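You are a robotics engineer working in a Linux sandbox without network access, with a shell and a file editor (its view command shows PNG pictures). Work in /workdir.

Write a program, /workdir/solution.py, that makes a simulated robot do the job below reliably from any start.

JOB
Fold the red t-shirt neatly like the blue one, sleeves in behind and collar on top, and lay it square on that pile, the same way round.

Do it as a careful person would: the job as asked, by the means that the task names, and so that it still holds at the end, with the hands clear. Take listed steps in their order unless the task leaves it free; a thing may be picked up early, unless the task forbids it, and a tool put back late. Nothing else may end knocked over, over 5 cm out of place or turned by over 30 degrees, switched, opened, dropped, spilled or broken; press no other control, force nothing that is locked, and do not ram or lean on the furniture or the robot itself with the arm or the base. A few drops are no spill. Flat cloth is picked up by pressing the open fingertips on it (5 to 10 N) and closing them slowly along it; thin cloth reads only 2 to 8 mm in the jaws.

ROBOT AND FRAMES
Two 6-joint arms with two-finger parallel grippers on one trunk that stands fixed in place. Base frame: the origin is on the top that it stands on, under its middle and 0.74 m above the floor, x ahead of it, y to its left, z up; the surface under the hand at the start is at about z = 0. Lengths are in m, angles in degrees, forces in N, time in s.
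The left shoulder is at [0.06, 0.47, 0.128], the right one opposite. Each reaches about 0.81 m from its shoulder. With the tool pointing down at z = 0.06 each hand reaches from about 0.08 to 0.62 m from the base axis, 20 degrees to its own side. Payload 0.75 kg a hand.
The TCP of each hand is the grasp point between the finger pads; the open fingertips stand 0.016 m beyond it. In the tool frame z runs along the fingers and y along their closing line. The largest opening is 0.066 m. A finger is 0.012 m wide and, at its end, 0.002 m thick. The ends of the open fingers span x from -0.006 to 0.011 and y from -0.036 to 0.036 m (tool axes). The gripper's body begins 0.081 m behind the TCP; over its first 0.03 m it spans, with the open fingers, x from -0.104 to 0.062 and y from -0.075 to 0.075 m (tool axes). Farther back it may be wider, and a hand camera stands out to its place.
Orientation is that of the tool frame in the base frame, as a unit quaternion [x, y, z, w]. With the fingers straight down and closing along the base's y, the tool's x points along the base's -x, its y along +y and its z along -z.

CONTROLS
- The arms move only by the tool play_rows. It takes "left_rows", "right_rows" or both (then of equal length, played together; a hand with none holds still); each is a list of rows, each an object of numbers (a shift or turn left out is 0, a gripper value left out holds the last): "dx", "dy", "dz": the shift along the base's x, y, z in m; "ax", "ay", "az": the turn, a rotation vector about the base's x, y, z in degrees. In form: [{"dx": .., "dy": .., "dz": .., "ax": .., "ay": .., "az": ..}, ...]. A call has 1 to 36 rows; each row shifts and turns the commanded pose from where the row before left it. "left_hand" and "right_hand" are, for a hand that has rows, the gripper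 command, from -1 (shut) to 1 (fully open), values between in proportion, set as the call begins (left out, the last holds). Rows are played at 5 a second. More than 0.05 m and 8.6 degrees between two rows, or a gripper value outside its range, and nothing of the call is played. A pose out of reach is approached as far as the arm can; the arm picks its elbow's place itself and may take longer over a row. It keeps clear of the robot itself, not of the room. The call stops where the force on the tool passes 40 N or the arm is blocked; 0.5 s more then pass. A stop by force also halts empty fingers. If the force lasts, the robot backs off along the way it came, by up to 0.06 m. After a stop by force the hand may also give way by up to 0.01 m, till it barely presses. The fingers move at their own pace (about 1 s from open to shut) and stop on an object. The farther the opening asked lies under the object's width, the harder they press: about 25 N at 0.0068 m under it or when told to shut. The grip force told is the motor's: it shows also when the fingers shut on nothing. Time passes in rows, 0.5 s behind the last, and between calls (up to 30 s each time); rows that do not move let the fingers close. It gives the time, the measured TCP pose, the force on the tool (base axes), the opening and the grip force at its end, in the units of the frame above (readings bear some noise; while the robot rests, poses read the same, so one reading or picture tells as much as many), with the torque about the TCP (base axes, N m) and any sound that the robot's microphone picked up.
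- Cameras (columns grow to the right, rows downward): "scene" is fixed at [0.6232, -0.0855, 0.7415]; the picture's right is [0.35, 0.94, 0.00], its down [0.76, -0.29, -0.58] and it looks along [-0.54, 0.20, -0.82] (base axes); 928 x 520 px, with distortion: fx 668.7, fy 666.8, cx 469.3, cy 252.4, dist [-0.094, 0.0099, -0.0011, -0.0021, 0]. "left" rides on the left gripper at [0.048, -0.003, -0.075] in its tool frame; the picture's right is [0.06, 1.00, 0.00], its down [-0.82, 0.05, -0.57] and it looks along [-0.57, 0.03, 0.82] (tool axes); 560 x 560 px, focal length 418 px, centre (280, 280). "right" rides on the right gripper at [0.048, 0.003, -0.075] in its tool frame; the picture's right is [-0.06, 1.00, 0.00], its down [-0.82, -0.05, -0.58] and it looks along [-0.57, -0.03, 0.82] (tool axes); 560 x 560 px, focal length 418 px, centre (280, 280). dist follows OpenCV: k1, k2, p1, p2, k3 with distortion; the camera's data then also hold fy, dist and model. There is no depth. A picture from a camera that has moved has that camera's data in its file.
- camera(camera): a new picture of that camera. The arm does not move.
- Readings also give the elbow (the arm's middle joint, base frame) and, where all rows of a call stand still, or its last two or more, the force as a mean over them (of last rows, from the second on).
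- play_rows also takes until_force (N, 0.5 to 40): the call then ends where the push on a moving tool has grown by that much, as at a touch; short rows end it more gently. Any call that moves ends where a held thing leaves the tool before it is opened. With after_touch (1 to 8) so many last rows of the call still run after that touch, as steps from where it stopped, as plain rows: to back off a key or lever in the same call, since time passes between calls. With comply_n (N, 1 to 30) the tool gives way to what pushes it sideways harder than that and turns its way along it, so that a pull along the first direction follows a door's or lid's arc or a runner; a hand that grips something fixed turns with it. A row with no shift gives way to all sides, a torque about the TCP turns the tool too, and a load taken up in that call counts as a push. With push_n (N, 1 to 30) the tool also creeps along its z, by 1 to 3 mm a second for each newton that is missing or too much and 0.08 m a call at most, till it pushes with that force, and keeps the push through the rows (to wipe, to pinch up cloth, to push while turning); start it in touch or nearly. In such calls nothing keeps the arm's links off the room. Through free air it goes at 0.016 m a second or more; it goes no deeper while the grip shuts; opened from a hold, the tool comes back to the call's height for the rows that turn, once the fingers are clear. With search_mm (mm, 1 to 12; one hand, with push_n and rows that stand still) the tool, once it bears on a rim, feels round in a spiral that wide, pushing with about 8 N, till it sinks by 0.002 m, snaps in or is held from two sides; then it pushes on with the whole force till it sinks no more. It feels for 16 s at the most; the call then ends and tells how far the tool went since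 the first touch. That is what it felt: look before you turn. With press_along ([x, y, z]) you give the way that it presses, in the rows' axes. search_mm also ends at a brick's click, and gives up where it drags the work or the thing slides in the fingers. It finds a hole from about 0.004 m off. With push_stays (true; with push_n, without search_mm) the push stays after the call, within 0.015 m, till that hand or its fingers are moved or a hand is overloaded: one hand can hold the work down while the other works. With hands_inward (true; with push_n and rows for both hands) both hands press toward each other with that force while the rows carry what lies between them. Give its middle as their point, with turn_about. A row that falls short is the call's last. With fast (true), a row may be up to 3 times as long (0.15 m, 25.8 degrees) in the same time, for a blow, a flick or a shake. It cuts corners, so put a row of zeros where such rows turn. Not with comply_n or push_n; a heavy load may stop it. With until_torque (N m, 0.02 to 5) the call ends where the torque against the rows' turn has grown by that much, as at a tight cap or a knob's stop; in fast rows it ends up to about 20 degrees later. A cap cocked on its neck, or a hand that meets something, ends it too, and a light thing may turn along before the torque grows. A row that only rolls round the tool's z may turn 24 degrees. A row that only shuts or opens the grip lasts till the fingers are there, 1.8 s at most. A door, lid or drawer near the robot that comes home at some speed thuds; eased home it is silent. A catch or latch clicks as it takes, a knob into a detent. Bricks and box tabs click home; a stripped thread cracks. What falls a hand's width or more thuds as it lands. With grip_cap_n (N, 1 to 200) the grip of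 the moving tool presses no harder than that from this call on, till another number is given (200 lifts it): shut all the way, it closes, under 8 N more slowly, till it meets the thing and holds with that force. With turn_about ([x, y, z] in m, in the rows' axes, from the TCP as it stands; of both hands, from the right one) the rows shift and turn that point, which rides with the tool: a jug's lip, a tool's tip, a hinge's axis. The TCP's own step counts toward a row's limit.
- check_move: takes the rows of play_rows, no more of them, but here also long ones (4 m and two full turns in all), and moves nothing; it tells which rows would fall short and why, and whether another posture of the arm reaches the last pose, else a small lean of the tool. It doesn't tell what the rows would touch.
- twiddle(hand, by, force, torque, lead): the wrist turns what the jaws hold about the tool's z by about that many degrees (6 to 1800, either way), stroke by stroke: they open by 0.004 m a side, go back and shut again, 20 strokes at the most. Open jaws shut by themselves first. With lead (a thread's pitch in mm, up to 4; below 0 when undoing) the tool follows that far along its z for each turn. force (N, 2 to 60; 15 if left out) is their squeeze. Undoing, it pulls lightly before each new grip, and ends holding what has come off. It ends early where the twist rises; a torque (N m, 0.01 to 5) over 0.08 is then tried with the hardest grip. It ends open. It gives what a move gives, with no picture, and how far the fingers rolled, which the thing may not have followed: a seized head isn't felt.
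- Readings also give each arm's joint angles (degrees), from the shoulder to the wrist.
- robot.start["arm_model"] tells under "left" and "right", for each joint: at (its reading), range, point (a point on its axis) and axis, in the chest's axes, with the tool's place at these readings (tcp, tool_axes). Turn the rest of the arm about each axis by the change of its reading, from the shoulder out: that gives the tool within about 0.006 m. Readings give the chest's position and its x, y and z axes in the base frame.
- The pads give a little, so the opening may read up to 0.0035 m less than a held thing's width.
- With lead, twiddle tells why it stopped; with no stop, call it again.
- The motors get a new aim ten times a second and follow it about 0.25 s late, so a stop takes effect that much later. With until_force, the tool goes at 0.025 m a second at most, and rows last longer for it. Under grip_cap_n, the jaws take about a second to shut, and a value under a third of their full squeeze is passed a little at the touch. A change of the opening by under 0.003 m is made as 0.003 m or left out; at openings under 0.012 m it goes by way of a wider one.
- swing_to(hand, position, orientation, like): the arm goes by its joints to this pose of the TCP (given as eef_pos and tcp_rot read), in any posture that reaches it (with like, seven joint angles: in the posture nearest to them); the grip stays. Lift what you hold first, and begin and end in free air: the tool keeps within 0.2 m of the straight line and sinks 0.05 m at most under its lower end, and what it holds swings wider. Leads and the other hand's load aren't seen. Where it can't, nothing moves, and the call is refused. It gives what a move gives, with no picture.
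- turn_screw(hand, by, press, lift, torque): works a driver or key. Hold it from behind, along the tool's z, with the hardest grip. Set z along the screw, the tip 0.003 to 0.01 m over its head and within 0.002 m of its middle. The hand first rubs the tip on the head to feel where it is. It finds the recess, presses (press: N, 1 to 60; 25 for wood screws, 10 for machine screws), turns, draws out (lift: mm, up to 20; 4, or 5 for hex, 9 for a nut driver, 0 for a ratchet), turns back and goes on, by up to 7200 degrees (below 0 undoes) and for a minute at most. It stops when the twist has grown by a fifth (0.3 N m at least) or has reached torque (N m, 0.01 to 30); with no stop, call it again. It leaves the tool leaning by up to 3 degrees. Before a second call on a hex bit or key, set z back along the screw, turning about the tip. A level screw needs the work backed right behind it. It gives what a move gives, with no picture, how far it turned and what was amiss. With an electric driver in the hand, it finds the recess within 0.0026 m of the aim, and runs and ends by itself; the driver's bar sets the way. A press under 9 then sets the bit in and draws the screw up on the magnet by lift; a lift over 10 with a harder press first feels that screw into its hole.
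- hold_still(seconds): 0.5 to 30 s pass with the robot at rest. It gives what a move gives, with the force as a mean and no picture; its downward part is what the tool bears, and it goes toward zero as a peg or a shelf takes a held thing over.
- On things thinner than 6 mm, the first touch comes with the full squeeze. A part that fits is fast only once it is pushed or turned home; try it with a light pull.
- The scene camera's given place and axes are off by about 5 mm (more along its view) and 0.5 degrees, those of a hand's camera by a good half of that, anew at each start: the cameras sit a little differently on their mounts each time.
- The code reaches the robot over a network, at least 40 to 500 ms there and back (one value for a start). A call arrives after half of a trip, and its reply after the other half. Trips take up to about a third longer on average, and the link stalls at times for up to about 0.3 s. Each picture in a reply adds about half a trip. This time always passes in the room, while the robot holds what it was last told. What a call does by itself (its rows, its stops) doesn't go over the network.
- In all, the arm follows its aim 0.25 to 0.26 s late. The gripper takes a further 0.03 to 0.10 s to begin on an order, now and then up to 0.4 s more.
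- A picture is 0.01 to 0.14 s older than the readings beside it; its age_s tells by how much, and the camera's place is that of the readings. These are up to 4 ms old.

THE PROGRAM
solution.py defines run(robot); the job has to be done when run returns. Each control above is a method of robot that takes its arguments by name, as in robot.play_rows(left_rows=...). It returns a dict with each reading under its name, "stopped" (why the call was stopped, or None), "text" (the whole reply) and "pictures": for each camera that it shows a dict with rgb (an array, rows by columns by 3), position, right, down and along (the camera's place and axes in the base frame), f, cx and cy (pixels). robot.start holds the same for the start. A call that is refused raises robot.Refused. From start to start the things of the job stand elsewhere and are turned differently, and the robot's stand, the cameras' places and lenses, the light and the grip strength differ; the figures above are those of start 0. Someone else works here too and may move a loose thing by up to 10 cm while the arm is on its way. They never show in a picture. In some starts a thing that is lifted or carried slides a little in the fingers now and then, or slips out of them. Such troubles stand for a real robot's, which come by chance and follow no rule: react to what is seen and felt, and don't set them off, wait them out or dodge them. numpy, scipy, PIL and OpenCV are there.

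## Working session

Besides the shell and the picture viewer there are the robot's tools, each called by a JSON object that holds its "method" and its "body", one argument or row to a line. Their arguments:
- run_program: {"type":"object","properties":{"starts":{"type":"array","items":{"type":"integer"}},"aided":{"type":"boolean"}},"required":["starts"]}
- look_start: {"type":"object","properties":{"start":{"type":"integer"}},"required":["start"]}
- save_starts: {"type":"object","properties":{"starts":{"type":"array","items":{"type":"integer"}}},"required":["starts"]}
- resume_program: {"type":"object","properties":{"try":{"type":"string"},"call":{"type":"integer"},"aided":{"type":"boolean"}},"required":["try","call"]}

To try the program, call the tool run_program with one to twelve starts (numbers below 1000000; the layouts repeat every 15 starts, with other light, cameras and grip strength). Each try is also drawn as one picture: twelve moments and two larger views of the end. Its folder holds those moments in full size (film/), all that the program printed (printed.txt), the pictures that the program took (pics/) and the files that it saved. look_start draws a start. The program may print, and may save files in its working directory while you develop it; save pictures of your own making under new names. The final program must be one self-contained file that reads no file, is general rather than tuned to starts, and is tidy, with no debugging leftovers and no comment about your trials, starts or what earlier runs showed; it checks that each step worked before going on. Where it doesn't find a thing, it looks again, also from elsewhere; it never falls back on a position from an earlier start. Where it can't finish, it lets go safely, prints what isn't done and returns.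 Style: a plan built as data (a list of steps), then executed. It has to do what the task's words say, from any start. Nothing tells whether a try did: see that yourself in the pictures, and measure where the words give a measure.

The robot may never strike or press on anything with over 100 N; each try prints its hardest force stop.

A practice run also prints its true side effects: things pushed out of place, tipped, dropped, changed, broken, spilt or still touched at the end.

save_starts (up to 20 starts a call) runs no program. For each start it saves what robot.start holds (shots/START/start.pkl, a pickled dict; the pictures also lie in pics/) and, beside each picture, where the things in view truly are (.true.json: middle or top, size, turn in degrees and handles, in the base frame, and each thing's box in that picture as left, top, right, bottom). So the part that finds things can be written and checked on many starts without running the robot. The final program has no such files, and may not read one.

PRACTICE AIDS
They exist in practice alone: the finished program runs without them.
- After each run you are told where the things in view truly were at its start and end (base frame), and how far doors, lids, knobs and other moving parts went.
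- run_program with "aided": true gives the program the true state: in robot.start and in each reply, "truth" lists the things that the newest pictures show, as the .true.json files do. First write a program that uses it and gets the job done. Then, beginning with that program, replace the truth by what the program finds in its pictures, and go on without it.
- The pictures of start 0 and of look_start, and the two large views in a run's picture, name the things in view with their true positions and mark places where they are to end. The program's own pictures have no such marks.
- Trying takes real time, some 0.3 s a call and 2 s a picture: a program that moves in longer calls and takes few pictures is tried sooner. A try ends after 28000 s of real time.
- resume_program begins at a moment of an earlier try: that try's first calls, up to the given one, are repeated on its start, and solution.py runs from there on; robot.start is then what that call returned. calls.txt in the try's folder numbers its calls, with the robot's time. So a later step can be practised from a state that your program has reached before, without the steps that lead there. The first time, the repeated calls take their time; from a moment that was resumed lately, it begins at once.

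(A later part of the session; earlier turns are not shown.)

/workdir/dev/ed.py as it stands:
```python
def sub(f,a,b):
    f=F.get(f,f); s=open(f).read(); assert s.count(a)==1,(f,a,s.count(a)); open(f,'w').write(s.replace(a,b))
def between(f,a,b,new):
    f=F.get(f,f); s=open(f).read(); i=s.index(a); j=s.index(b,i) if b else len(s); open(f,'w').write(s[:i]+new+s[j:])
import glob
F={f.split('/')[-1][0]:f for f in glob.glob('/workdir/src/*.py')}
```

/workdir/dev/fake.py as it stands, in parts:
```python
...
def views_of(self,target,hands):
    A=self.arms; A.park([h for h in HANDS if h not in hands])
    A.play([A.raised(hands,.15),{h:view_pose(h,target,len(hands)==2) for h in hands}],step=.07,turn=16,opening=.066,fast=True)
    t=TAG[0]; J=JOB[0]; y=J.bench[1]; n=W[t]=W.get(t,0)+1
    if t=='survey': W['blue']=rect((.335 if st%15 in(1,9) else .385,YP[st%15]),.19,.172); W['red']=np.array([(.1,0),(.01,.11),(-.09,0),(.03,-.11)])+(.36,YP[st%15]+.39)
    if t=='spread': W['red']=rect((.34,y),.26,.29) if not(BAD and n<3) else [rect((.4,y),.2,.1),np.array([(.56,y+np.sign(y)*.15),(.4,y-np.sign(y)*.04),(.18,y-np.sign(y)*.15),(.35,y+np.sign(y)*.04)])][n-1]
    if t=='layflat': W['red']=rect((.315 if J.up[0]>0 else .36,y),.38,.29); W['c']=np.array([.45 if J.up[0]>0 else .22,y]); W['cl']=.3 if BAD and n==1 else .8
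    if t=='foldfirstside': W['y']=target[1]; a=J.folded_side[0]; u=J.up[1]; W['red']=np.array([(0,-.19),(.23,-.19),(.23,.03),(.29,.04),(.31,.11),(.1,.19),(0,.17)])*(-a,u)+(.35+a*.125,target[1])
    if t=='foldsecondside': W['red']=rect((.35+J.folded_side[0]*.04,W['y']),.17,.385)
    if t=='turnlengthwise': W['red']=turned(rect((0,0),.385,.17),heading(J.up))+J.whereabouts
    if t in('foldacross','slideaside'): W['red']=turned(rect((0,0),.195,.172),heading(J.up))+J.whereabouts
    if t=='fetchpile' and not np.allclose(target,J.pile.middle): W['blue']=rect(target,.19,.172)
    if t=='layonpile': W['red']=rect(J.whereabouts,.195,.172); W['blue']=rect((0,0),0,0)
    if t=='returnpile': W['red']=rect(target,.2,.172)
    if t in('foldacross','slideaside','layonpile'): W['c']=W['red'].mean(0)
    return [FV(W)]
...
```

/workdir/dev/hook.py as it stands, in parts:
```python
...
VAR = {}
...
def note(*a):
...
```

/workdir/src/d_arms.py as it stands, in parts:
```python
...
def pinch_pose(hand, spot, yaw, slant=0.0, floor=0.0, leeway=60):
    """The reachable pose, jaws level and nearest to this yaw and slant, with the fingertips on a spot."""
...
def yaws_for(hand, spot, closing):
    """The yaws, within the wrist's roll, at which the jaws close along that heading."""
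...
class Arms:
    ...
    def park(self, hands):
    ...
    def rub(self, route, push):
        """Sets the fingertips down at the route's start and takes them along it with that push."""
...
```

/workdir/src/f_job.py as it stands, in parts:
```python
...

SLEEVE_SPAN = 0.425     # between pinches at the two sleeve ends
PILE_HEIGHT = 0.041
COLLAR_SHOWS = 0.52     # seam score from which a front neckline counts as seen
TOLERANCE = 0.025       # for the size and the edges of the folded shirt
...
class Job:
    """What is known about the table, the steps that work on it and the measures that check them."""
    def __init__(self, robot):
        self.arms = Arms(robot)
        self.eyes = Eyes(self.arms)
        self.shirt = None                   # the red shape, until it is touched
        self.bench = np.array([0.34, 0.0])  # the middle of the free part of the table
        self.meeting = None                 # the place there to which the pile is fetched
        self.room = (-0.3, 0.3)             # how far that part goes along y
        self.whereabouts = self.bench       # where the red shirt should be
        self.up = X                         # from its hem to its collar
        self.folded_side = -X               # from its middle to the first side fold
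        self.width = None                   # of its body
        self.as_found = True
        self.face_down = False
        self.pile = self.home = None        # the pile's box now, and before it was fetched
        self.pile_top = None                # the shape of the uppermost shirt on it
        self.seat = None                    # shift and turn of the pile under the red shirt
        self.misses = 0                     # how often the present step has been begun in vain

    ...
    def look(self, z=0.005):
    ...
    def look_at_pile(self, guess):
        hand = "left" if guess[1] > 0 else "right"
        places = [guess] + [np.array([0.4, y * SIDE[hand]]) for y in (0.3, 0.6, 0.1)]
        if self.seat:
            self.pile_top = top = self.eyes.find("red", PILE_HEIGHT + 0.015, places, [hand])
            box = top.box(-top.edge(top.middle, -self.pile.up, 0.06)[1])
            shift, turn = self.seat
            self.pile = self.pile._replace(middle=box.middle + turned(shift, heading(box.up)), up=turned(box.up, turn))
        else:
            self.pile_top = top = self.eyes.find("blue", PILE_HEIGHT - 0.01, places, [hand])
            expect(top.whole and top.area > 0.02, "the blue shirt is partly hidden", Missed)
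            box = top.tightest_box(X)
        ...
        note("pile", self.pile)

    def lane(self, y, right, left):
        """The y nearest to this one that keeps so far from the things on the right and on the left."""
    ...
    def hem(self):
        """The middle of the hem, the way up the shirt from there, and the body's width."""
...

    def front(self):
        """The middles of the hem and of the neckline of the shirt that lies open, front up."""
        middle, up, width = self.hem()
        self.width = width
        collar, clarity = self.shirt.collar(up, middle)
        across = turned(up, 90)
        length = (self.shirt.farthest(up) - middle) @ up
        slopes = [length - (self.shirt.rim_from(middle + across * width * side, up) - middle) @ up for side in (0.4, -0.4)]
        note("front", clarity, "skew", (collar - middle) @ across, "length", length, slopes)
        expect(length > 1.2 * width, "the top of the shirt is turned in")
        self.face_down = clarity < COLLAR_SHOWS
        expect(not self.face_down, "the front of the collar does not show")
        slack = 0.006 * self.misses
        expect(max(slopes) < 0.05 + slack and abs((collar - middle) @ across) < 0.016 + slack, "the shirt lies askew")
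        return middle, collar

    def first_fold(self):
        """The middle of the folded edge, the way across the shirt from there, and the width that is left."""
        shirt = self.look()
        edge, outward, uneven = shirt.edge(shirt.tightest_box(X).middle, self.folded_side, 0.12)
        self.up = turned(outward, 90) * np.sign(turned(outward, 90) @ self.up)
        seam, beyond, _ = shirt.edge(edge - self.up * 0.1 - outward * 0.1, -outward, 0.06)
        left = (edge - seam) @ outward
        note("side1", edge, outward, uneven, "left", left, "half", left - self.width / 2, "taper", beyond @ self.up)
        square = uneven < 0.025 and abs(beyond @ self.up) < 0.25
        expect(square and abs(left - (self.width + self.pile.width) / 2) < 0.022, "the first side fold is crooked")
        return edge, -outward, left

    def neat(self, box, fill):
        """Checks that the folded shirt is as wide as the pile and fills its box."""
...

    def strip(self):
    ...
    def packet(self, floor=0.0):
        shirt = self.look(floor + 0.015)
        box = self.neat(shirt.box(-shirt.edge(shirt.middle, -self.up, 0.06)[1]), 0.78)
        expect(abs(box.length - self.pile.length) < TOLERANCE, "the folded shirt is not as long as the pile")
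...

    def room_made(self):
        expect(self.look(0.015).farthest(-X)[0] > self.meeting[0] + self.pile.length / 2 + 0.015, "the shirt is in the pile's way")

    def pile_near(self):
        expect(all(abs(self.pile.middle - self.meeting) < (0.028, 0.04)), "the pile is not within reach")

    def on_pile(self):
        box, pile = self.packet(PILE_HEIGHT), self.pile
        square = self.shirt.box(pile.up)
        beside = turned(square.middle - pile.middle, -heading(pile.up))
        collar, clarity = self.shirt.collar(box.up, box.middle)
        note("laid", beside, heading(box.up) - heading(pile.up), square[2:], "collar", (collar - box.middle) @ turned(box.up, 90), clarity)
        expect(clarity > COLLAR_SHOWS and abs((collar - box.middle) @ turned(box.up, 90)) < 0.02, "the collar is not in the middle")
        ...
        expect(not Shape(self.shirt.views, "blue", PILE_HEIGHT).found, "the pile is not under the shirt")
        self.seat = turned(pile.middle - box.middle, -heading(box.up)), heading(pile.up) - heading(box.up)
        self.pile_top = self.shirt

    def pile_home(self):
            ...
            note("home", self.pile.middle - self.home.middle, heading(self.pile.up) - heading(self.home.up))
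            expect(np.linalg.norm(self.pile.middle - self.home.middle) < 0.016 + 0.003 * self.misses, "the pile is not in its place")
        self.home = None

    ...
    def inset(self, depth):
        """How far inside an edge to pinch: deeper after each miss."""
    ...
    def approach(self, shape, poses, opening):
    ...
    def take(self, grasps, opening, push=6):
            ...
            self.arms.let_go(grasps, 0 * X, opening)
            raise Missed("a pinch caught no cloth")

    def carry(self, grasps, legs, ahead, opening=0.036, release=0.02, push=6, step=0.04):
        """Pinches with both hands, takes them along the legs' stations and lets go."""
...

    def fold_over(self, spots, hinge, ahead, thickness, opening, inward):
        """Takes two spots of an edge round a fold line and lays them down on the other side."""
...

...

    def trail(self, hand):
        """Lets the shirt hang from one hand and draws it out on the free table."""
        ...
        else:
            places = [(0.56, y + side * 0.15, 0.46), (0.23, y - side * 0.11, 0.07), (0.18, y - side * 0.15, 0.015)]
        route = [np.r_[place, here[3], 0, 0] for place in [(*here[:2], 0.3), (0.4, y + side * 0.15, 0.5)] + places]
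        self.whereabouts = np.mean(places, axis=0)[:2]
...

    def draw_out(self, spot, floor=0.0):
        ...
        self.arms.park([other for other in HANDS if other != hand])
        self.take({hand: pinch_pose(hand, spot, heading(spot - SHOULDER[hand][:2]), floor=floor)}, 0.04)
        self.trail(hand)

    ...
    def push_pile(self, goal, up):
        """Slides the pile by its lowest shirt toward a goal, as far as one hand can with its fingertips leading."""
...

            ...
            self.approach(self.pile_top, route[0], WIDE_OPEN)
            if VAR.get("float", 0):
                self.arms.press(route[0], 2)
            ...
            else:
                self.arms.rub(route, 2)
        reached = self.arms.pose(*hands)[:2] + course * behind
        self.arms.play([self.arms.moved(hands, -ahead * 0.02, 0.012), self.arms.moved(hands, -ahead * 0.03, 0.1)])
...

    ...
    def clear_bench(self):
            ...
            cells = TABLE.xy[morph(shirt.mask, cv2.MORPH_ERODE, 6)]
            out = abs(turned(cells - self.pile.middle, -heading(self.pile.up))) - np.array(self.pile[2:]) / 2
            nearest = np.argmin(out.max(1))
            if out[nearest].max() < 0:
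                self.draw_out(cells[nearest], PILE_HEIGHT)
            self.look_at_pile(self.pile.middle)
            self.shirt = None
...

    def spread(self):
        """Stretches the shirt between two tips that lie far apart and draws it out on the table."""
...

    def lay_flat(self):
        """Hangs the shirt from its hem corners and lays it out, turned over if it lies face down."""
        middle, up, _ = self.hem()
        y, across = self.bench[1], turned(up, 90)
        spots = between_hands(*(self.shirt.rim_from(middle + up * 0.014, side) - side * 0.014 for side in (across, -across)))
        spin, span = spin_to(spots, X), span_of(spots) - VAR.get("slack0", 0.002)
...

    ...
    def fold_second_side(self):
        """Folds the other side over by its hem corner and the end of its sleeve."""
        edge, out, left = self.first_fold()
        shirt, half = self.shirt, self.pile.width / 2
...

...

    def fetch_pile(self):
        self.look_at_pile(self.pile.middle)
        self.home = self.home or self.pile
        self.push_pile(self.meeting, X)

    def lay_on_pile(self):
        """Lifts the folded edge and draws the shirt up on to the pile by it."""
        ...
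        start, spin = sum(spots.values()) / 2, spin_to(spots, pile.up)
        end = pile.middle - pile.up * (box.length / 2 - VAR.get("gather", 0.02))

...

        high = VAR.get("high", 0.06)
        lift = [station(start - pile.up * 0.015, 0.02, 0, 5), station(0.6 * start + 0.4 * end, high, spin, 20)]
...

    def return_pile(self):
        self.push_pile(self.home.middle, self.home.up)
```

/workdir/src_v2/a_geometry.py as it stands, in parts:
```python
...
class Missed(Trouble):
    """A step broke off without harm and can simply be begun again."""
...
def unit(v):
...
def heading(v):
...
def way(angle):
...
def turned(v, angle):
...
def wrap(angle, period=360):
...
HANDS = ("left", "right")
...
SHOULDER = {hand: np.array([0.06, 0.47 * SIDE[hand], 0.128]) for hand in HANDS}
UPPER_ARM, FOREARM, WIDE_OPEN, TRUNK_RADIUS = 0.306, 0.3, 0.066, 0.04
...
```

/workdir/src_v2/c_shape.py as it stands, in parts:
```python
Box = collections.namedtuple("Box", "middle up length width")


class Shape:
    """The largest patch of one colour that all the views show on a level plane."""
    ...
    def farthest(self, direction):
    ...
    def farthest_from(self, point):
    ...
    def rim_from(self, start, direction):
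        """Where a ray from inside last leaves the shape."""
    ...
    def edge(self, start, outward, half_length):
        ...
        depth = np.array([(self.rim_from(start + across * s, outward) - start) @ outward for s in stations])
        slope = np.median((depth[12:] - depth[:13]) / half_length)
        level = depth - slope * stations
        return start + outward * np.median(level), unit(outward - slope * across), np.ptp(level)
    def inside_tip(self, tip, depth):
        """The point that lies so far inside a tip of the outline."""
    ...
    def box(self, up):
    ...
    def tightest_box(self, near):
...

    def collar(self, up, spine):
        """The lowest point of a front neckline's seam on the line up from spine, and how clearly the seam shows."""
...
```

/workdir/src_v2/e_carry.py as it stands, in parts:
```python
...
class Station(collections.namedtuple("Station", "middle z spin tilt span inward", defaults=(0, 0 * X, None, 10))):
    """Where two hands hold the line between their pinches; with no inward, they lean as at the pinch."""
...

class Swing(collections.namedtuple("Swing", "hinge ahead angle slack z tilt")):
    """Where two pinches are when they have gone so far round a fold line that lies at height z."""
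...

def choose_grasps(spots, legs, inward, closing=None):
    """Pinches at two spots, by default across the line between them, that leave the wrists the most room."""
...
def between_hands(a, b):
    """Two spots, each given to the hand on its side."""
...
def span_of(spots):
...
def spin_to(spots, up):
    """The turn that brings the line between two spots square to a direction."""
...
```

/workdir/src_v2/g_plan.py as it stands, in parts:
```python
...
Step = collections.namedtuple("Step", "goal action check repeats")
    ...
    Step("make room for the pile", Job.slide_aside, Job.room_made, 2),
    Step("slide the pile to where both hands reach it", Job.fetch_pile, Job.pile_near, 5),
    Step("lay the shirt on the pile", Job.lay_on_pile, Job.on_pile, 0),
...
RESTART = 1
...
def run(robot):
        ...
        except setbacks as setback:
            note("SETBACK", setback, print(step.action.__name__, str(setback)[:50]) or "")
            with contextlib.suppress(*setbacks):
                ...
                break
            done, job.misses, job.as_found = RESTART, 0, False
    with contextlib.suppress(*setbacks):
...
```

View /workdir/pics/m.png

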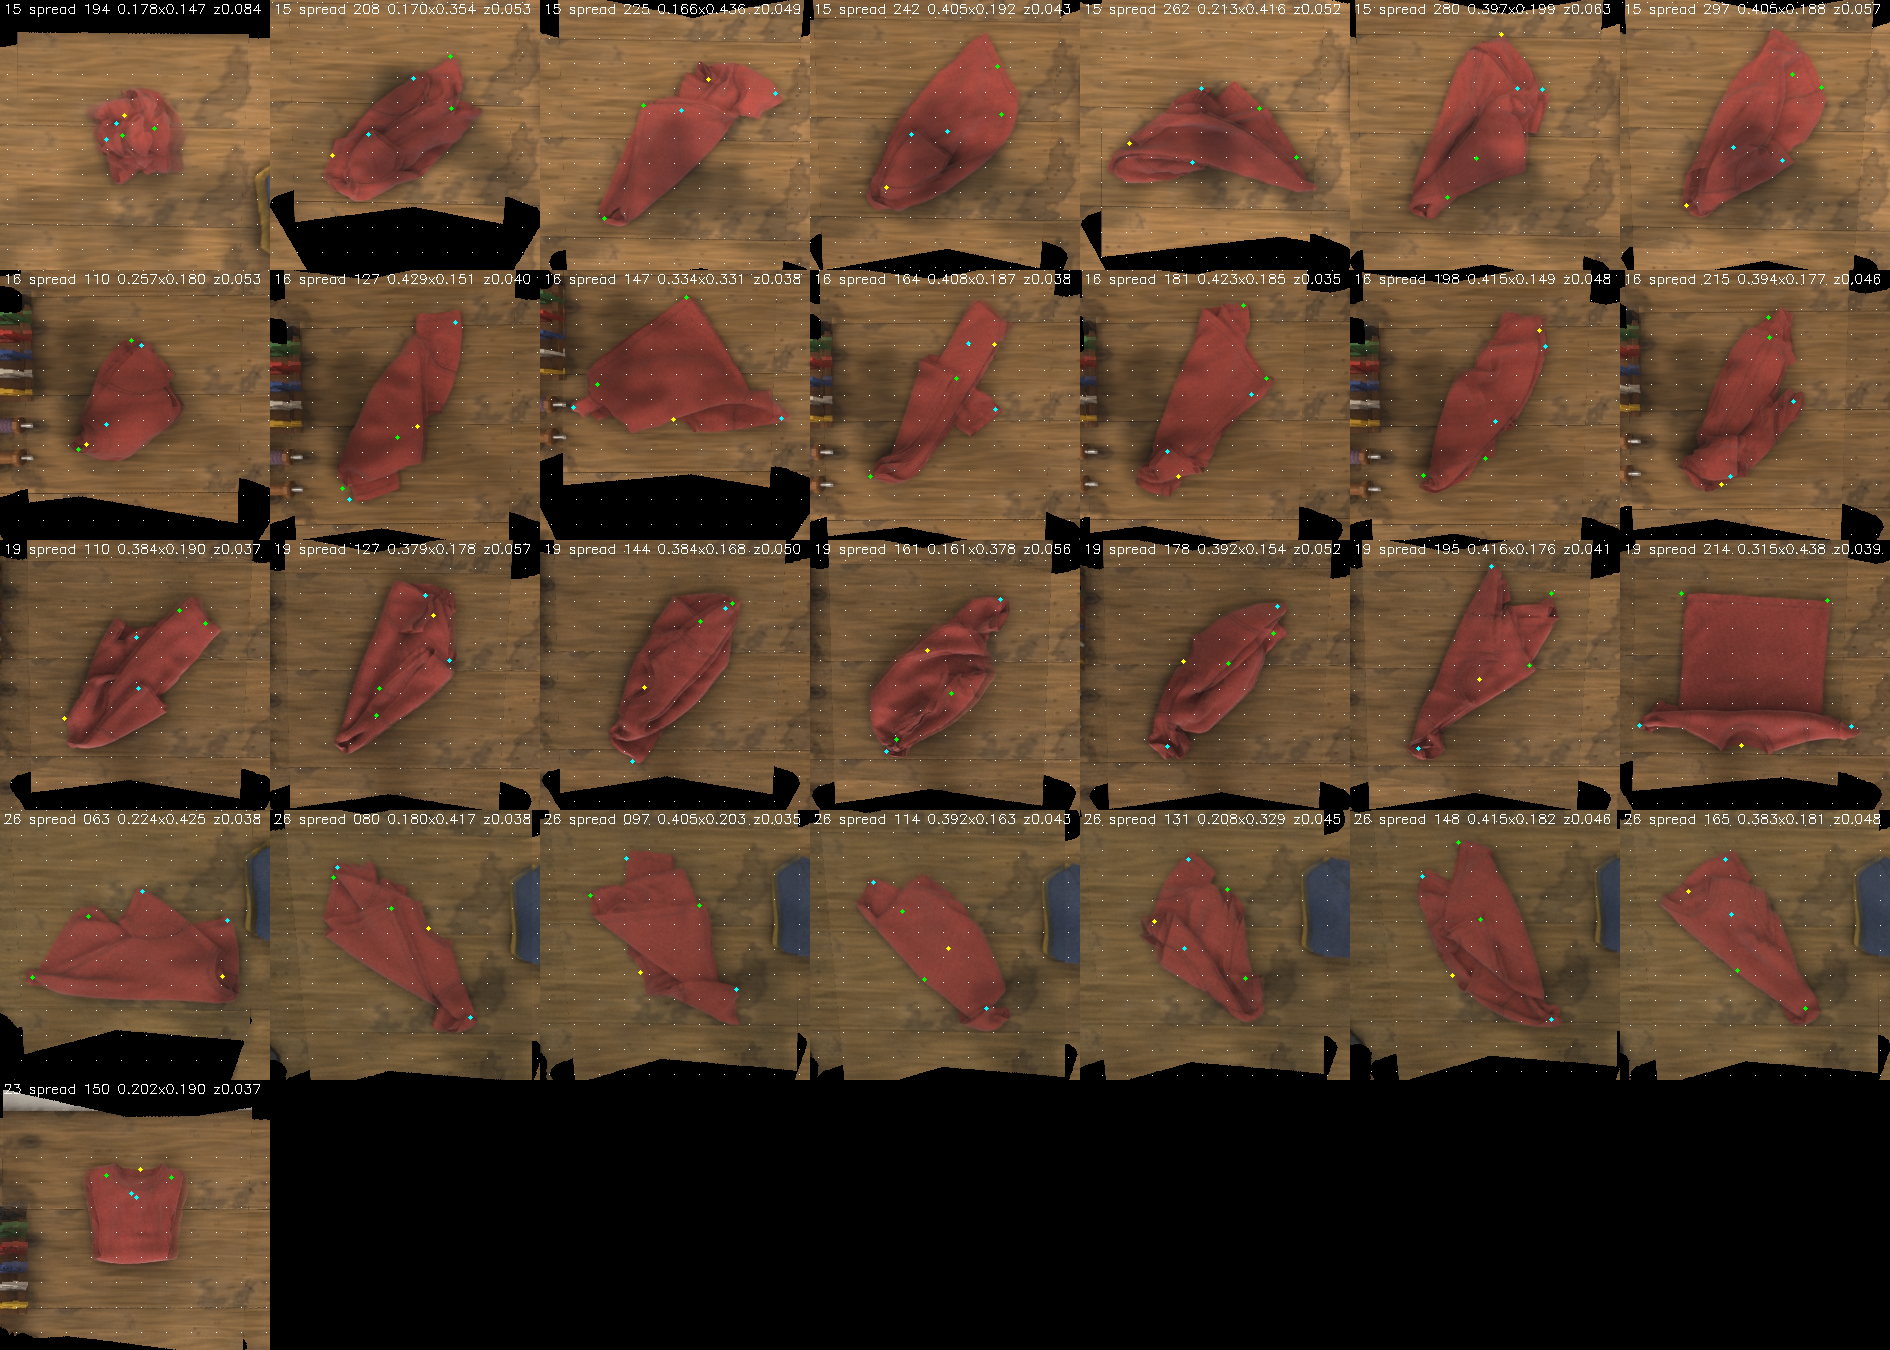

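```bash
cd /workdir; ls runs/005_start8 | head -5; for s in 8 12 13; do echo == $s; (cat runs/005_start$s/log.txt 2>/dev/null || cat runs/005_start$s/printed.txt) | sed -n 6,13p | cut -c1-210 | sed 's/  */ /g'; done; for s in 15 16 17 18 19 21; do grep "spread #" runs/013_start$s/log.txt | grep -v truth | tail -5 | head -1 | cut -c1-200| sed 's/  */ /g'; done; ls runs | cut -c1-3 | uniq -c
```

```text
calls.txt
film
film.png
log.txt
pics
== 8
[8s t=10.7] hover r [ 0.469 -0.299 0.06 ] err [-5. -4. 4.] [ 0. -1. -2.] F [1.1, -0.9, 1.0] w 0.0451 
[12s t=11.8] down l [ 0.403 -0.102 0.024] err [-1. -0. 2.] [-0. -0. 0.] F [-1.3, 2.2, 3.8] w 0.0451 
[12s t=11.8] down r [ 0.473 -0.294 0.024] err [-1. 1. 2.] [ 0. -0. -0.] F [1.5, 0.0, 1.9] w 0.0451 
[19s t=13.0] press l [ 0.404 -0.104 0.024] err [ 1. -2. -0.] [-0. 0. -1.] F [0.7, -0.3, 6.3] w 0.0451 
[19s t=13.0] press r [ 0.473 -0.294 0.016] err [-0. 0. -8.] [-0. 0. 0.] F [0.5, -1.2, 6.6] w 0.0451 
[64s t=18.6] grip l [ 0.398 -0.109 0.023] err [-6. -5. -1.] [-1. -0. -1.] F [0.0, -2.8, 6.2] w 0.0045 
[64s t=18.6] grip r [ 0.47 -0.294 0.016] err [-3. -1. -0.] [-0. -0. 0.] F [-3.0, -2.2, 7.7] w 0.0028 
[99s t=22.2] lift l [0.503 0.145 0.311] err [ 3. -3. -9.] [ 0. -1. 1.] F [0.8, -0.2, 0.4] w 0.0042 stopped in row 14 (right hand): the held thing left the tool; the commanded pose is now the measured one 
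== 12
[11s t=11.1] hover r [ 0.37 -0.066 0.064] err [-4. -8. 8.] [-0. -0. -3.] F [1.1, 0.8, 1.8] w 0.045 
[18s t=12.4] down l [0.291 0.127 0.022] err [-1. -3. 0.] [-0. -1. -0.] F [1.1, -0.8, 1.7] w 0.045 
[18s t=12.4] down r [ 0.373 -0.055 0.022] err [-1. 3. -0.] [ 0. -0. -0.] F [0.5, 1.9, 1.4] w 0.045 
[26s t=13.7] press l [0.292 0.125 0.018] err [ 1. -2. -4.] [ 0. 0. -1.] F [-1.1, 1.2, 8.1] w 0.045 
[26s t=13.7] press r [ 0.374 -0.055 0.017] err [ 1. 0. -5.] [0. 0. 0.] F [1.4, -1.3, 8.0] w 0.0454 
[74s t=19.3] grip l [0.29 0.122 0.018] err [-2. -3. -0.] [-0. 0. -0.] F [-1.0, 0.5, 7.0] w 0.0045 
[74s t=19.3] grip r [ 0.372 -0.056 0.017] err [-2. -0. -0.] [-0. -0. 0.] F [-1.9, -2.8, 10.7] w 0.0031 
[103s t=22.8] lift l [0.504 0.23 0.308] err [ 4. -2. -12.] [ 0. -1. 1.] F [3.6, -2.5, 2.5] w 0.0043 
== 13
[9s t=10.9] hover r [ 0.381 -0.258 0.067] err [-4. -7. 11.] [ 1. -1. -2.] F [0.2, 0.1, 2.0] w 0.0449 
[14s t=12.3] down l [ 0.377 -0.046 0.022] err [-1. -0. -0.] [-1. -0. -0.] F [0.6, -0.3, 2.5] w 0.0449 
[14s t=12.3] down r [ 0.385 -0.251 0.021] err [ 0. 0. -1.] [0. 0. 0.] F [-0.1, -2.5, 7.8] w 0.0452 
[22s t=13.5] press l [ 0.378 -0.047 0.018] err [ 1. -0. -4.] [ 0. 0. -0.] F [0.5, 1.1, 10.0] w 0.0447 
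[22s t=13.5] press r [ 0.385 -0.251 0.021] err [ 0. 0. -0.] [0. 0. 0.] F [1.2, -2.6, 8.0] w 0.0452 
[32s t=15.0] grip l [ 0.372 -0.052 0.019] err [-5. -6. 1.] [-0. -0. -1.] F [-3.2, 1.6, 7.2] w 0.0032 
[32s t=15.0] grip r [ 0.38 -0.249 0.02 ] err [-5. 1. -0.] [ 0. -1. 0.] F [-4.7, -2.7, 9.5] w 0.0023 
[71s t=18.6] lift l [0.505 0.2 0.313] err [ 5. 1. -7.] [ 1. -1. 1.] F [-7.3, 2.0, -4.6] w 0.0032 
[267] spread #17 t29 l [0.501 0.165 0.298] [-89 5 -33] e [ 1 2 -12] F [-7 3 -6] w3.4 r [ 0.503 -0.262 0.301] [90 0 29] e [ 3 0 -9] F [-8 -1 -5] w2.9 
[237] spread #17 t33 l [0.505 0.163 0.298] [-89 5 -33] e [ 6 3 -12] F [-8 3 -6] w3.1 r [ 0.493 -0.266 0.298] [90 -2 29] e [ -6 -1 -11] F [-7 0 -5] w1.7 
[171] spread #17 t27 l [0.504 0.158 0.3 ] [-89 6 -34] e [ 4 1 -10] F [-6 2 -4] w3.2 r [ 0.498 -0.264 0.303] [-90 -2 29] e [-1 4 -7] F [-7 -1 -3] w2.4 
[235] spread #17 t30 l [0.505 0.103 0.299] [-89 9 -37] e [ 5 -1 -11] F [-8 4 -5] w3.2 r [ 0.499 -0.326 0.302] [-90 -1 29] e [-1 -4 -8] F [-7 -1 -4] w3.7 
[204] spread #19 t34 l [0.503 0.165 0.298] [-89 5 -33] e [ 4 2 -12] F [-7 4 -5] w3.0 r [ 0.506 -0.26 0.303] [89 0 30] e [ 6 2 -7] F [-8 -2 -5] w2.5 
[193] spread #18 t27 l [0.503 0.265 0.302] [-89 -1 -29] e [ 3 2 -8] F [-5 -1 -3] w3.3 r [ 0.503 -0.161 0.301] [54 5 33] e [ 3 2 -9] F [-8 -3 -5] w2.7 
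      1 002
      4 003
      8 004
      8 005
      8 006
     10 007
      4 008
     10 009
     12 011
     12 012
     12 013
```

```bash
cd /workdir; cp -r src src_v3; python3 - <<'E'
exec(open('dev/ed.py').read())
# --- shapes
sub('c','''        slope = np.median((depth[12:] - depth[:13]) / half_length)
''','''        slope = np.sort((depth[12:] - depth[:13]) / half_length)[2:-2].mean()
''')
sub('c','''    def collar(self''','''    def squared_box(self, near):
        """The box that runs along the two sides and the lower edge."""
        up = self.tightest_box(near).up
        return self.box(unit(sum(turned(self.edge(self.middle, turned(up, side), 0.06)[1], -side) for side in (90, 180, 270))))

    def collar(self''')
sub('c','''Box = collections.namedtuple("Box", "middle up length width")
''','''class Box(collections.namedtuple("Box", "middle up length width")):
    def beyond(self, points):
        """How far points lie outside the box."""
        return (abs(turned(points - self.middle, -heading(self.up))) - np.array(self[2:]) / 2).max(-1)
''')
# --- swing
between('e','class Swing','def choose_grasps','''class Swing(collections.namedtuple("Swing", "goals angle z tilt")):
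    """Where two pinches are when they have gone so far along an arch, which stands at height z, to their goals."""

    def poses(self, grasps):
        back, up = way(self.angle)
        poses = {}
        for hand, grasp in grasps.items():
            half = (self.goals[hand] - grasp[:2]) / 2
            height = self.z + VAR.get("arch", 0.75) * up * np.linalg.norm(half)
            poses[hand] = grasp + np.r_[half * (1 - back), height, 0, -unit(half) * self.tilt]
        return poses


''')
# --- job
sub('f','box = top.box(-top.edge(top.middle, -self.pile.up, 0.06)[1])','box = top.squared_box(self.pile.up)')
between('f','    def front(self)','    def first_fold','''    def front(self):
        """The middles of the hem and of the neckline of the shirt that lies open, front up."""
        middle, self.up, self.width = self.hem()
        collar, clarity = self.shirt.collar(self.up, middle)
        expect((self.shirt.farthest(self.up) - middle) @ self.up > 1.2 * self.width, "the top of the shirt is turned in")
        self.face_down = clarity < COLLAR_SHOWS
        note("clarity", clarity)
        expect(not self.face_down, "the front of the collar does not show")
        return middle, collar

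    def lies_even(self):
        middle, collar = self.front()
        across, top, slack = turned(self.up, 90), self.shirt.farthest(self.up), 0.006 * self.misses
        slopes = [(top - self.shirt.rim_from(middle + across * self.width * side, self.up)) @ self.up for side in (0.4, -0.4)]
        note("front", "skew", (collar - middle) @ across, slopes)
        expect(max(slopes) < 0.055 + slack and abs((collar - middle) @ across) < 0.02 + slack, "the shirt lies askew")

''')
between('f','    def first_fold','    def neat(','''    def first_fold(self):
        """The middle of the folded edge, the way across the shirt from there, and how far off the neck lies."""
        shirt, half = self.look(), self.pile.width / 2
        edge, outward, uneven = shirt.edge(shirt.tightest_box(X).middle, self.folded_side, 0.12)
        self.up = turned(outward, 90) * np.sign(turned(outward, 90) @ self.up)
        seam, beyond, _ = shirt.edge(edge - self.up * 0.1 - outward * 0.1, -outward, 0.06)
        waist = (edge - seam) @ outward - self.width / 2
        neck = (edge - shirt.farthest(self.up - 0.25 * outward)) @ outward - NECK_WIDTH / 2
        note("side1", edge, outward, uneven, "waist", waist, "neck", neck, "taper", beyond @ self.up)
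        expect(uneven < 0.025 and abs(beyond @ self.up) < 0.25 and abs(waist - half) < 0.022, "the first side fold is crooked")
        return edge, -outward, neck if abs(neck - waist) < 0.02 else waist

''')
sub('f','''box = self.neat(shirt.box(-shirt.edge(shirt.middle, -self.up, 0.06)[1]), 0.78)''','''box = self.neat(shirt.squared_box(self.up), 0.78)
        self.up = box.up''')
between('f','    def room_made','    def on_pile','''    def room_made(self):
        middle, up, _, _ = self.packet()
        gap = self.shirt.farthest(-X)[0] - self.meeting[0] - self.pile.length / 2
        expect(gap > 0.02 and abs(middle[1] - self.meeting[1]) < 0.04 and abs(heading(up)) < 12, "the shirt is in the pile's way")

    def pile_in_line(self):
        expect(abs(self.pile.middle[0] - self.meeting[0]) < 0.032, "the pile would run into the shirt")

    def pile_near(self):
        expect(all(abs(self.pile.middle - self.meeting) < (0.028, 0.04)), "the pile is not within reach")

''')
between('f','        square = self.shirt.box(pile.up)','        self.seat = turned','''        square, blue = self.shirt.box(pile.up), Shape(self.shirt.views, "blue", PILE_HEIGHT)
        beside = turned(square.middle - pile.middle, -heading(pile.up))
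        collar, clarity = self.shirt.collar(box.up, box.middle)
        bare = box.beyond(blue.outline)
        note("laid", beside, heading(box.up) - heading(pile.up), square[2:], "collar", (collar - box.middle) @ turned(box.up, 90), clarity, "bare", bare.min(), bare.max())
        expect(clarity > 0.8 * COLLAR_SHOWS and abs((collar - box.middle) @ turned(box.up, 90)) < TOLERANCE, "the collar is not in the middle")
        expect(max(abs(beside) + abs(np.subtract(square[2:], pile[2:])) / 2) < TOLERANCE, "the shirt is not square on the pile")
        expect(not bare.min() < TOLERANCE < bare.max(), "the pile is not under the shirt")
''')
sub('f','< 0.016 + 0.003 * self.misses, "the pile is not in its place"','< 0.01 + 0.005 * self.misses, "the pile is not in its place"')
between('f','    def fold_over','    def trail','''    def fold_over(self, spots, goals, ahead, thickness, opening, inward):
        """Takes two spots of an edge over the shirt and lays them down at their goals."""
        legs = [[Swing(goals, angle, 0.004 + thickness * angle / 180, tilt) for angle, tilt in leg]
                for leg in (((25, 0), (50, 0), (80, 0)), ((110, 10), (135, 20), (160, 25), (180, 25)))]
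        self.carry(choose_grasps(spots, legs, inward, ahead), legs, ahead, opening, step=0.032)

    def slide(self, presses, middle, goal, spin):
        """Presses on the shirt, each hand with its spot and yaw, and slides its middle to the goal, turned by spin."""
        route = [{hand: pinch_pose(hand, middle + (goal - middle) * part + turned(spot - middle, spin * part), yaw + spin * part)
                  for hand, (spot, yaw) in presses.items()} for part in np.linspace(0, 1, 2 + int(abs(spin) / 25))]
        shirt, self.shirt = self.shirt, None
        self.arms.park([hand for hand in HANDS if hand not in presses])
        self.approach(shirt, route[0], WIDE_OPEN)
        self.arms.rub(route, 4)
        self.up, self.whereabouts = turned(self.up, spin), goal

''')
sub('f','''places = [(0.56, y + side * 0.15, 0.46), (0.23''','''places = [(0.55, y + side * 0.15, 0.51), (0.23''')
sub('f','(0.4, y + side * 0.15, 0.5)]','(0.42, y + side * 0.15, 0.54)]')
sub('f','''heading(spot - SHOULDER[hand][:2]), floor=floor)}, 0.04)''','''heading(spot - SHOULDER[hand][:2]), floor=floor)}, 0.032)''')
between('f','            if VAR.get("float", 0):','        reached = ','''            self.arms.rub(route, 2)
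''')
sub('f','''            out = abs(turned(cells - self.pile.middle, -heading(self.pile.up))) - np.array(self.pile[2:]) / 2
            nearest = np.argmin(out.max(1))
            if out[nearest].max() < 0:
                self.draw_out(cells[nearest], PILE_HEIGHT)
''','''            beyond = self.pile.beyond(cells)
            if beyond.min() < 0:
                self.draw_out(cells[beyond.argmin()], PILE_HEIGHT)
''')
between('f','    def spread(self)','    def lay_flat','''    def stretch_out(self, spots, span):
        """Lifts the shirt by two spots, draws them so far apart and lays it out."""
        spin, y = spin_to(spots, X), self.bench[1]
        lift = [Station(sum(spots.values()) / 2, 0.11, inward=24),
                Station((0.45, y), 0.32, spin, span=max(0.29, span_of(spots) - 0.01), inward=30),
                Station((0.5, y), 0.31, spin, span=span, inward=30)]
        lay = [Station((x, y), z, spin, span=span - 0.003, inward=30) for x, z in ((0.48, 0.266), (0.28, 0.066), (0.21, 0.016))]
        self.carry(choose_grasps(spots, [lift, lay], 24), [lift, lay], 0 * X, opening=0.045, release=0.04)
        self.whereabouts = self.bench

    def spread(self):
        """Stretches the shirt between the sleeve ends that stick out, or else works toward them tip by tip."""
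        shirt = self.look(0.008)
        self.up, self.face_down = -X, True
        rim = shirt.outline
        if self.lies == "as found":
            lines = rim[:, None] - rim
            tips = rim[list(np.unravel_index(np.argmax(np.linalg.norm(lines, axis=2) + 0.15 * lines[..., 1]), lines.shape[:2]))]
        else:
            reach = np.min([np.linalg.norm(rim - SHOULDER[hand][:2], axis=1) for hand in HANDS], axis=0)
            far = rim[np.argmax(rim[:, 0] - 5 * np.maximum(reach - 0.69, 0))]
            tips = far, shirt.farthest_from(far)
        first, second = (shirt.inside_tip(tip, self.inset(0.015 if self.lies == "as found" else 0.009)) for tip in tips)
        spots = between_hands(first, second)
        span = span_of(spots)
        note("tips", self.lies, span, shirt.area)
        if self.lies == "as found" or self.lies == "stretched" and shirt.area > VAR.get("triangle", 0.062):
            self.stretch_out(spots, SLEEVE_SPAN)
            self.lies = "stretched"
        elif self.lies == "drawn by a tip" and span > 0.36:
            self.stretch_out(spots, min(span + 0.03, max(span, SLEEVE_SPAN)))
            self.lies = "stretched"
        else:
            self.draw_out(first)
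            self.lies = "drawn out" if self.lies == "anyhow" else "drawn by a tip"

''')
sub('f','''        self.as_found = True
''','''        self.lies = "as found"              # how it was last put down in spreading it
''')
sub('f','''        middle, up, _ = self.hem()
        y, across''','''        middle, up, _ = self.hem()
        self.lies = "anyhow"
        y, across''')
sub('f','''            raise Missed("a pinch caught no cloth")
''','''            raise Missed("a pinch caught no cloth")
''')
sub('g','done, job.misses, job.as_found = RESTART, 0, False','''done, job.misses = RESTART, 0
            if not acted:
                job.lies = "anyhow"''')
sub('f','SLEEVE_SPAN = 0.425     # between pinches at the two sleeve ends\n','SLEEVE_SPAN = 0.425     # between pinches at the two sleeve ends\nNECK_WIDTH = 0.092\n')
between('f','        edge, out, left = self.first_fold()','    def fetch_pile','''        edge, out, neck = self.first_fold()
        corner, cuff = (self.shirt.inside_tip(self.shirt.farthest(out + lean * self.up), self.inset(0.018)) for lean in (-1, 0.4))
        hinge = edge @ out + neck + self.pile.width / 2 + VAR.get("wide2", 0.017)
        spots = between_hands(corner, cuff)
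        goals = between_hands(corner - 2 * out * max(corner @ out - hinge + VAR.get("taper", 0.012), VAR.get("least", 0.033)), cuff - 2 * out * (cuff @ out - hinge))
        self.fold_over(spots, goals, -out, 0.006, 0.036, 6)
        self.whereabouts = edge + out * neck

    def turn_lengthwise(self):
        """Turns the strip on the table till its collar points to the robot."""
        middle, self.up, length, _ = self.strip()
        spots = between_hands(*(middle + end * (length / 2 - 0.05) for end in (self.up, -self.up)))
        goal, spin = np.array([0.32, self.lane(0.0, 0.18, 0.23)]), wrap(180 - heading(self.up))
        yaws = {hand: heading(goal + turned(spots[hand] - middle, spin) - SHOULDER[hand][:2]) - spin for hand in HANDS}
        self.slide({hand: (spots[hand], yaws[hand]) for hand in HANDS}, middle, goal, spin)

    def spots_at_end(self, box, end, depth, inset):
        """Two spots so deep inside one end of the folded shirt and so far from its sides."""
        inside = box.middle + end * (box.length / 2 - 0.06)
        left, right = (self.shirt.edge(inside, turned(end, angle), 0.03)[0] for angle in (90, -90))
        half = turned(end, 90) * max(np.linalg.norm(left - right) / 2 - inset, 0.056)
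        pair = [(left + right) / 2 + side for side in (half, -half)]
        out = np.mean([(self.shirt.rim_from(spot, end) - spot) @ end for spot in pair]) - self.inset(depth)
        return between_hands(*(spot + end * out for spot in pair))

    def fold_across(self):
        """Folds the shoulders over on to the hem."""
        middle, down, length, _ = box = self.strip()
        spots = self.spots_at_end(box, down, VAR.get("deep3", 0.018), VAR.get("inset3", 0.022))
        landing = self.spots_at_end(box, -down, VAR.get("land", 0.03), 0)
        shift = (sum(landing.values()) - sum(spots.values())) / 2
        self.fold_over(spots, {hand: spot + shift for hand, spot in spots.items()}, -down, 0.012, VAR.get("op3", 0.046), 0)
        self.up, self.whereabouts = -down, middle - down * length / 4

    def slide_aside(self):
        """Slides the folded shirt, one finger behind the other, beyond the place where the pile is to stand."""
        middle, up, length, _ = self.packet()
        goal, spin = self.meeting + X * (self.pile.length / 2 + 0.055 + length / 2), -heading(up)
        hand, lead = "left" if goal[1] > 0 else "right", 0.025 * unit(goal - middle)
        yaw = pinch_pose(hand, goal + lead, yaws_for(hand, goal + lead, heading(lead))[0])[3]
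        self.slide({hand: (middle + lead, yaw - spin)}, middle, goal, spin)

    def line_up_pile(self):
        """Brings the pile so near the robot that it will pass the folded shirt."""
        self.look_at_pile(self.pile.middle)
        self.home = self.home or self.pile
        beside = np.sign(self.pile.middle[1] - self.meeting[1]) * (self.pile.width + 0.035)
        self.push_pile(self.meeting + (0.01, beside), X)

''')
between('f','    def fetch_pile','    def lay_on_pile','''    def fetch_pile(self):
        self.push_pile(self.meeting, X)

''')
sub('f','high = VAR.get("high", 0.06)','high = VAR.get("high", 0.08)')
sub('f','VAR.get("gather", 0.02)','VAR.get("gather", 0.022)')
between('f','    def return_pile',None,'''    def return_pile(self):
        """Pushes the pile home; on a long way it halts short of there, to aim anew."""
        way_home = self.home.middle[1] - self.pile.middle[1]
        short = 0.12 * np.sign(way_home) if abs(way_home) > 0.2 else 0.0
        with contextlib.suppress(Trouble):
            self.push_pile(self.home.middle - short * Y, self.home.up)
''')
sub('g','''    Step("slide the pile to where''','''    Step("line the pile up", Job.line_up_pile, Job.pile_in_line, 4),
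    Step("slide the pile to where''')
E
cat > dev/exp.py <<'E'
TABLE_OF_VARS = {'all': dict(wall=2900, lax=1, peek=1),
 16: dict(land=.022), 17: dict(least=.04), 18: dict(arch=.85), 19: dict(high=.06), 21: dict(land=.022, arch=.85), 22: dict(least=.04), 23: dict(high=.1), 25: dict(deep3=.024, op3=.052, land=.036), 26: dict(), 27: dict(), 29: dict(arch=.85, land=.022)}
_expect = expect
def expect(c, complaint, kind=Trouble):
    if not c and VAR.get('lax') and complaint.startswith(('the first side', 'the folded shirt', 'the collar is', 'the shirt is not square')): return note('LAX', complaint)
    _expect(c, complaint, kind)
E
sed -i "s/if t=='fetchpile' and/if t in('fetchpile','lineuppile') and/" dev/fake.py
sed -i 's/print(step.action.__name__, str(setback)\[:50\]) or ""/""/' src/g_plan.py
python3 dev/build.py exp.py && time python3 dev/fake.py 15 16 18 19 21 26 3b 2>&1 | cut -c1-260; grep -E "SETBACK|start|home" /tmp/fake/log.txt | cut -c1-100
```

```text
start 15
  !! layonpile [ 0.011  0.449 45.419 13.817] {'left': array([  0.167,  -0.038,   0.136, -90.   ,  20.   , -29.   ]), 'right': array([ 0.167, -0.162,  0.136, 90.   , 17.451, 22.495])}
  !! layonpile [  0.011   0.553  86.228 140.673] {'left': array([  0.212,   0.084,   0.476,  84.611,   4.055, -67.012]), 'right': array([  0.273,  -0.118,   0.471, -89.05 ,   1.439,  50.928])}
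start 16
  !! layonpile [ 0.011  0.449 45.253 13.393] {'left': array([  0.169,  -0.038,   0.136, -90.   ,  20.   , -29.   ]), 'right': array([ 0.169, -0.162,  0.136, 90.   , 17.414, 22.509])}
  !! layonpile [  0.011   0.553  86.24  140.377] {'left': array([  0.213,   0.085,   0.476,  84.549,   4.094, -67.051]), 'right': array([  0.275,  -0.119,   0.471, -89.015,   1.488,  51.012])}
start 18
start 19
  !! layonpile [ 0.011  0.449 45.419 13.817] {'left': array([  0.167,  -0.038,   0.136, -90.   ,  20.   , -29.   ]), 'right': array([ 0.167, -0.162,  0.136, 90.   , 17.451, 22.495])}
  !! layonpile [  0.011   0.553  86.228 140.673] {'left': array([  0.212,   0.084,   0.476,  84.611,   4.055, -67.012]), 'right': array([  0.273,  -0.118,   0.471, -89.05 ,   1.439,  50.928])}
start 21
start 26
start 3b
[0] start start 15 {'wall': 2900, 'lax': 1, 'peek': 1}
[2] returnpile home [-0.027  0.12 ] 0.000
[2] returnpile SETBACK the pile is not in its place 
[2] returnpile home [0.005 0.   ] 0.000
[2] end start 16 {'wall': 2900, 'lax': 1, 'peek': 1, 'land': 0.022}
[4] returnpile home [0.005 0.12 ] 0.000
[4] returnpile SETBACK the pile is not in its place 
[4] returnpile home [-0.001  0.   ] 0.000
[4] end start 18 {'wall': 2900, 'lax': 1, 'peek': 1, 'land': 0.022, 'arch': 0.85}
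[6] returnpile home [0.013 0.12 ] 0.000
[6] returnpile SETBACK the pile is not in its place 
[6] returnpile home [-0.001 -0.   ] 0.000
[6] end start 19 {'wall': 2900, 'lax': 1, 'peek': 1, 'land': 0.022, 'arch': 0.85, 'high': 0.06}
[8] lineuppile SETBACK the pile would run into the shirt 
[8] returnpile home [-0.007  0.12 ] 0.000
[8] returnpile SETBACK the pile is not in its place 
[8] returnpile home [0.001 0.   ] 0.000
[8] end start 21 {'wall': 2900, 'lax': 1, 'peek': 1, 'land': 0.022, 'arch': 0.85, 'high': 0.06}
[11] returnpile home [-0.033  0.12 ] 0.000
[11] returnpile SETBACK the pile is not in its place 
[11] returnpile home [0.005 0.   ] 0.000
[11] end start 26 {'wall': 2900, 'lax': 1, 'peek': 1, 'land': 0.022, 'arch': 0.85, 'high': 0.06}
[13] returnpile home [-0.033  0.12 ] 0.000
[13] returnpile SETBACK the pile is not in its place 
[13] returnpile home [0.005 0.   ] 0.000
[13] end start 3 {'wall': 2900, 'lax': 1, 'peek': 1, 'land': 0.022, 'arch': 0.85, 'high': 0.06}
[13] spread SETBACK the hem does not lie straight 
[13] spread SETBACK the hem does not lie straight 
[14] layflat SETBACK the front of the collar does not show 
[16] returnpile home [0.013 0.12 ] 0.000
[16] returnpile SETBACK the pile is not in its place 
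[16] returnpile home [-0.001 -0.   ] 0.000
real	0m16.895s
user	0m16.847s
sys	0m0.119s
```

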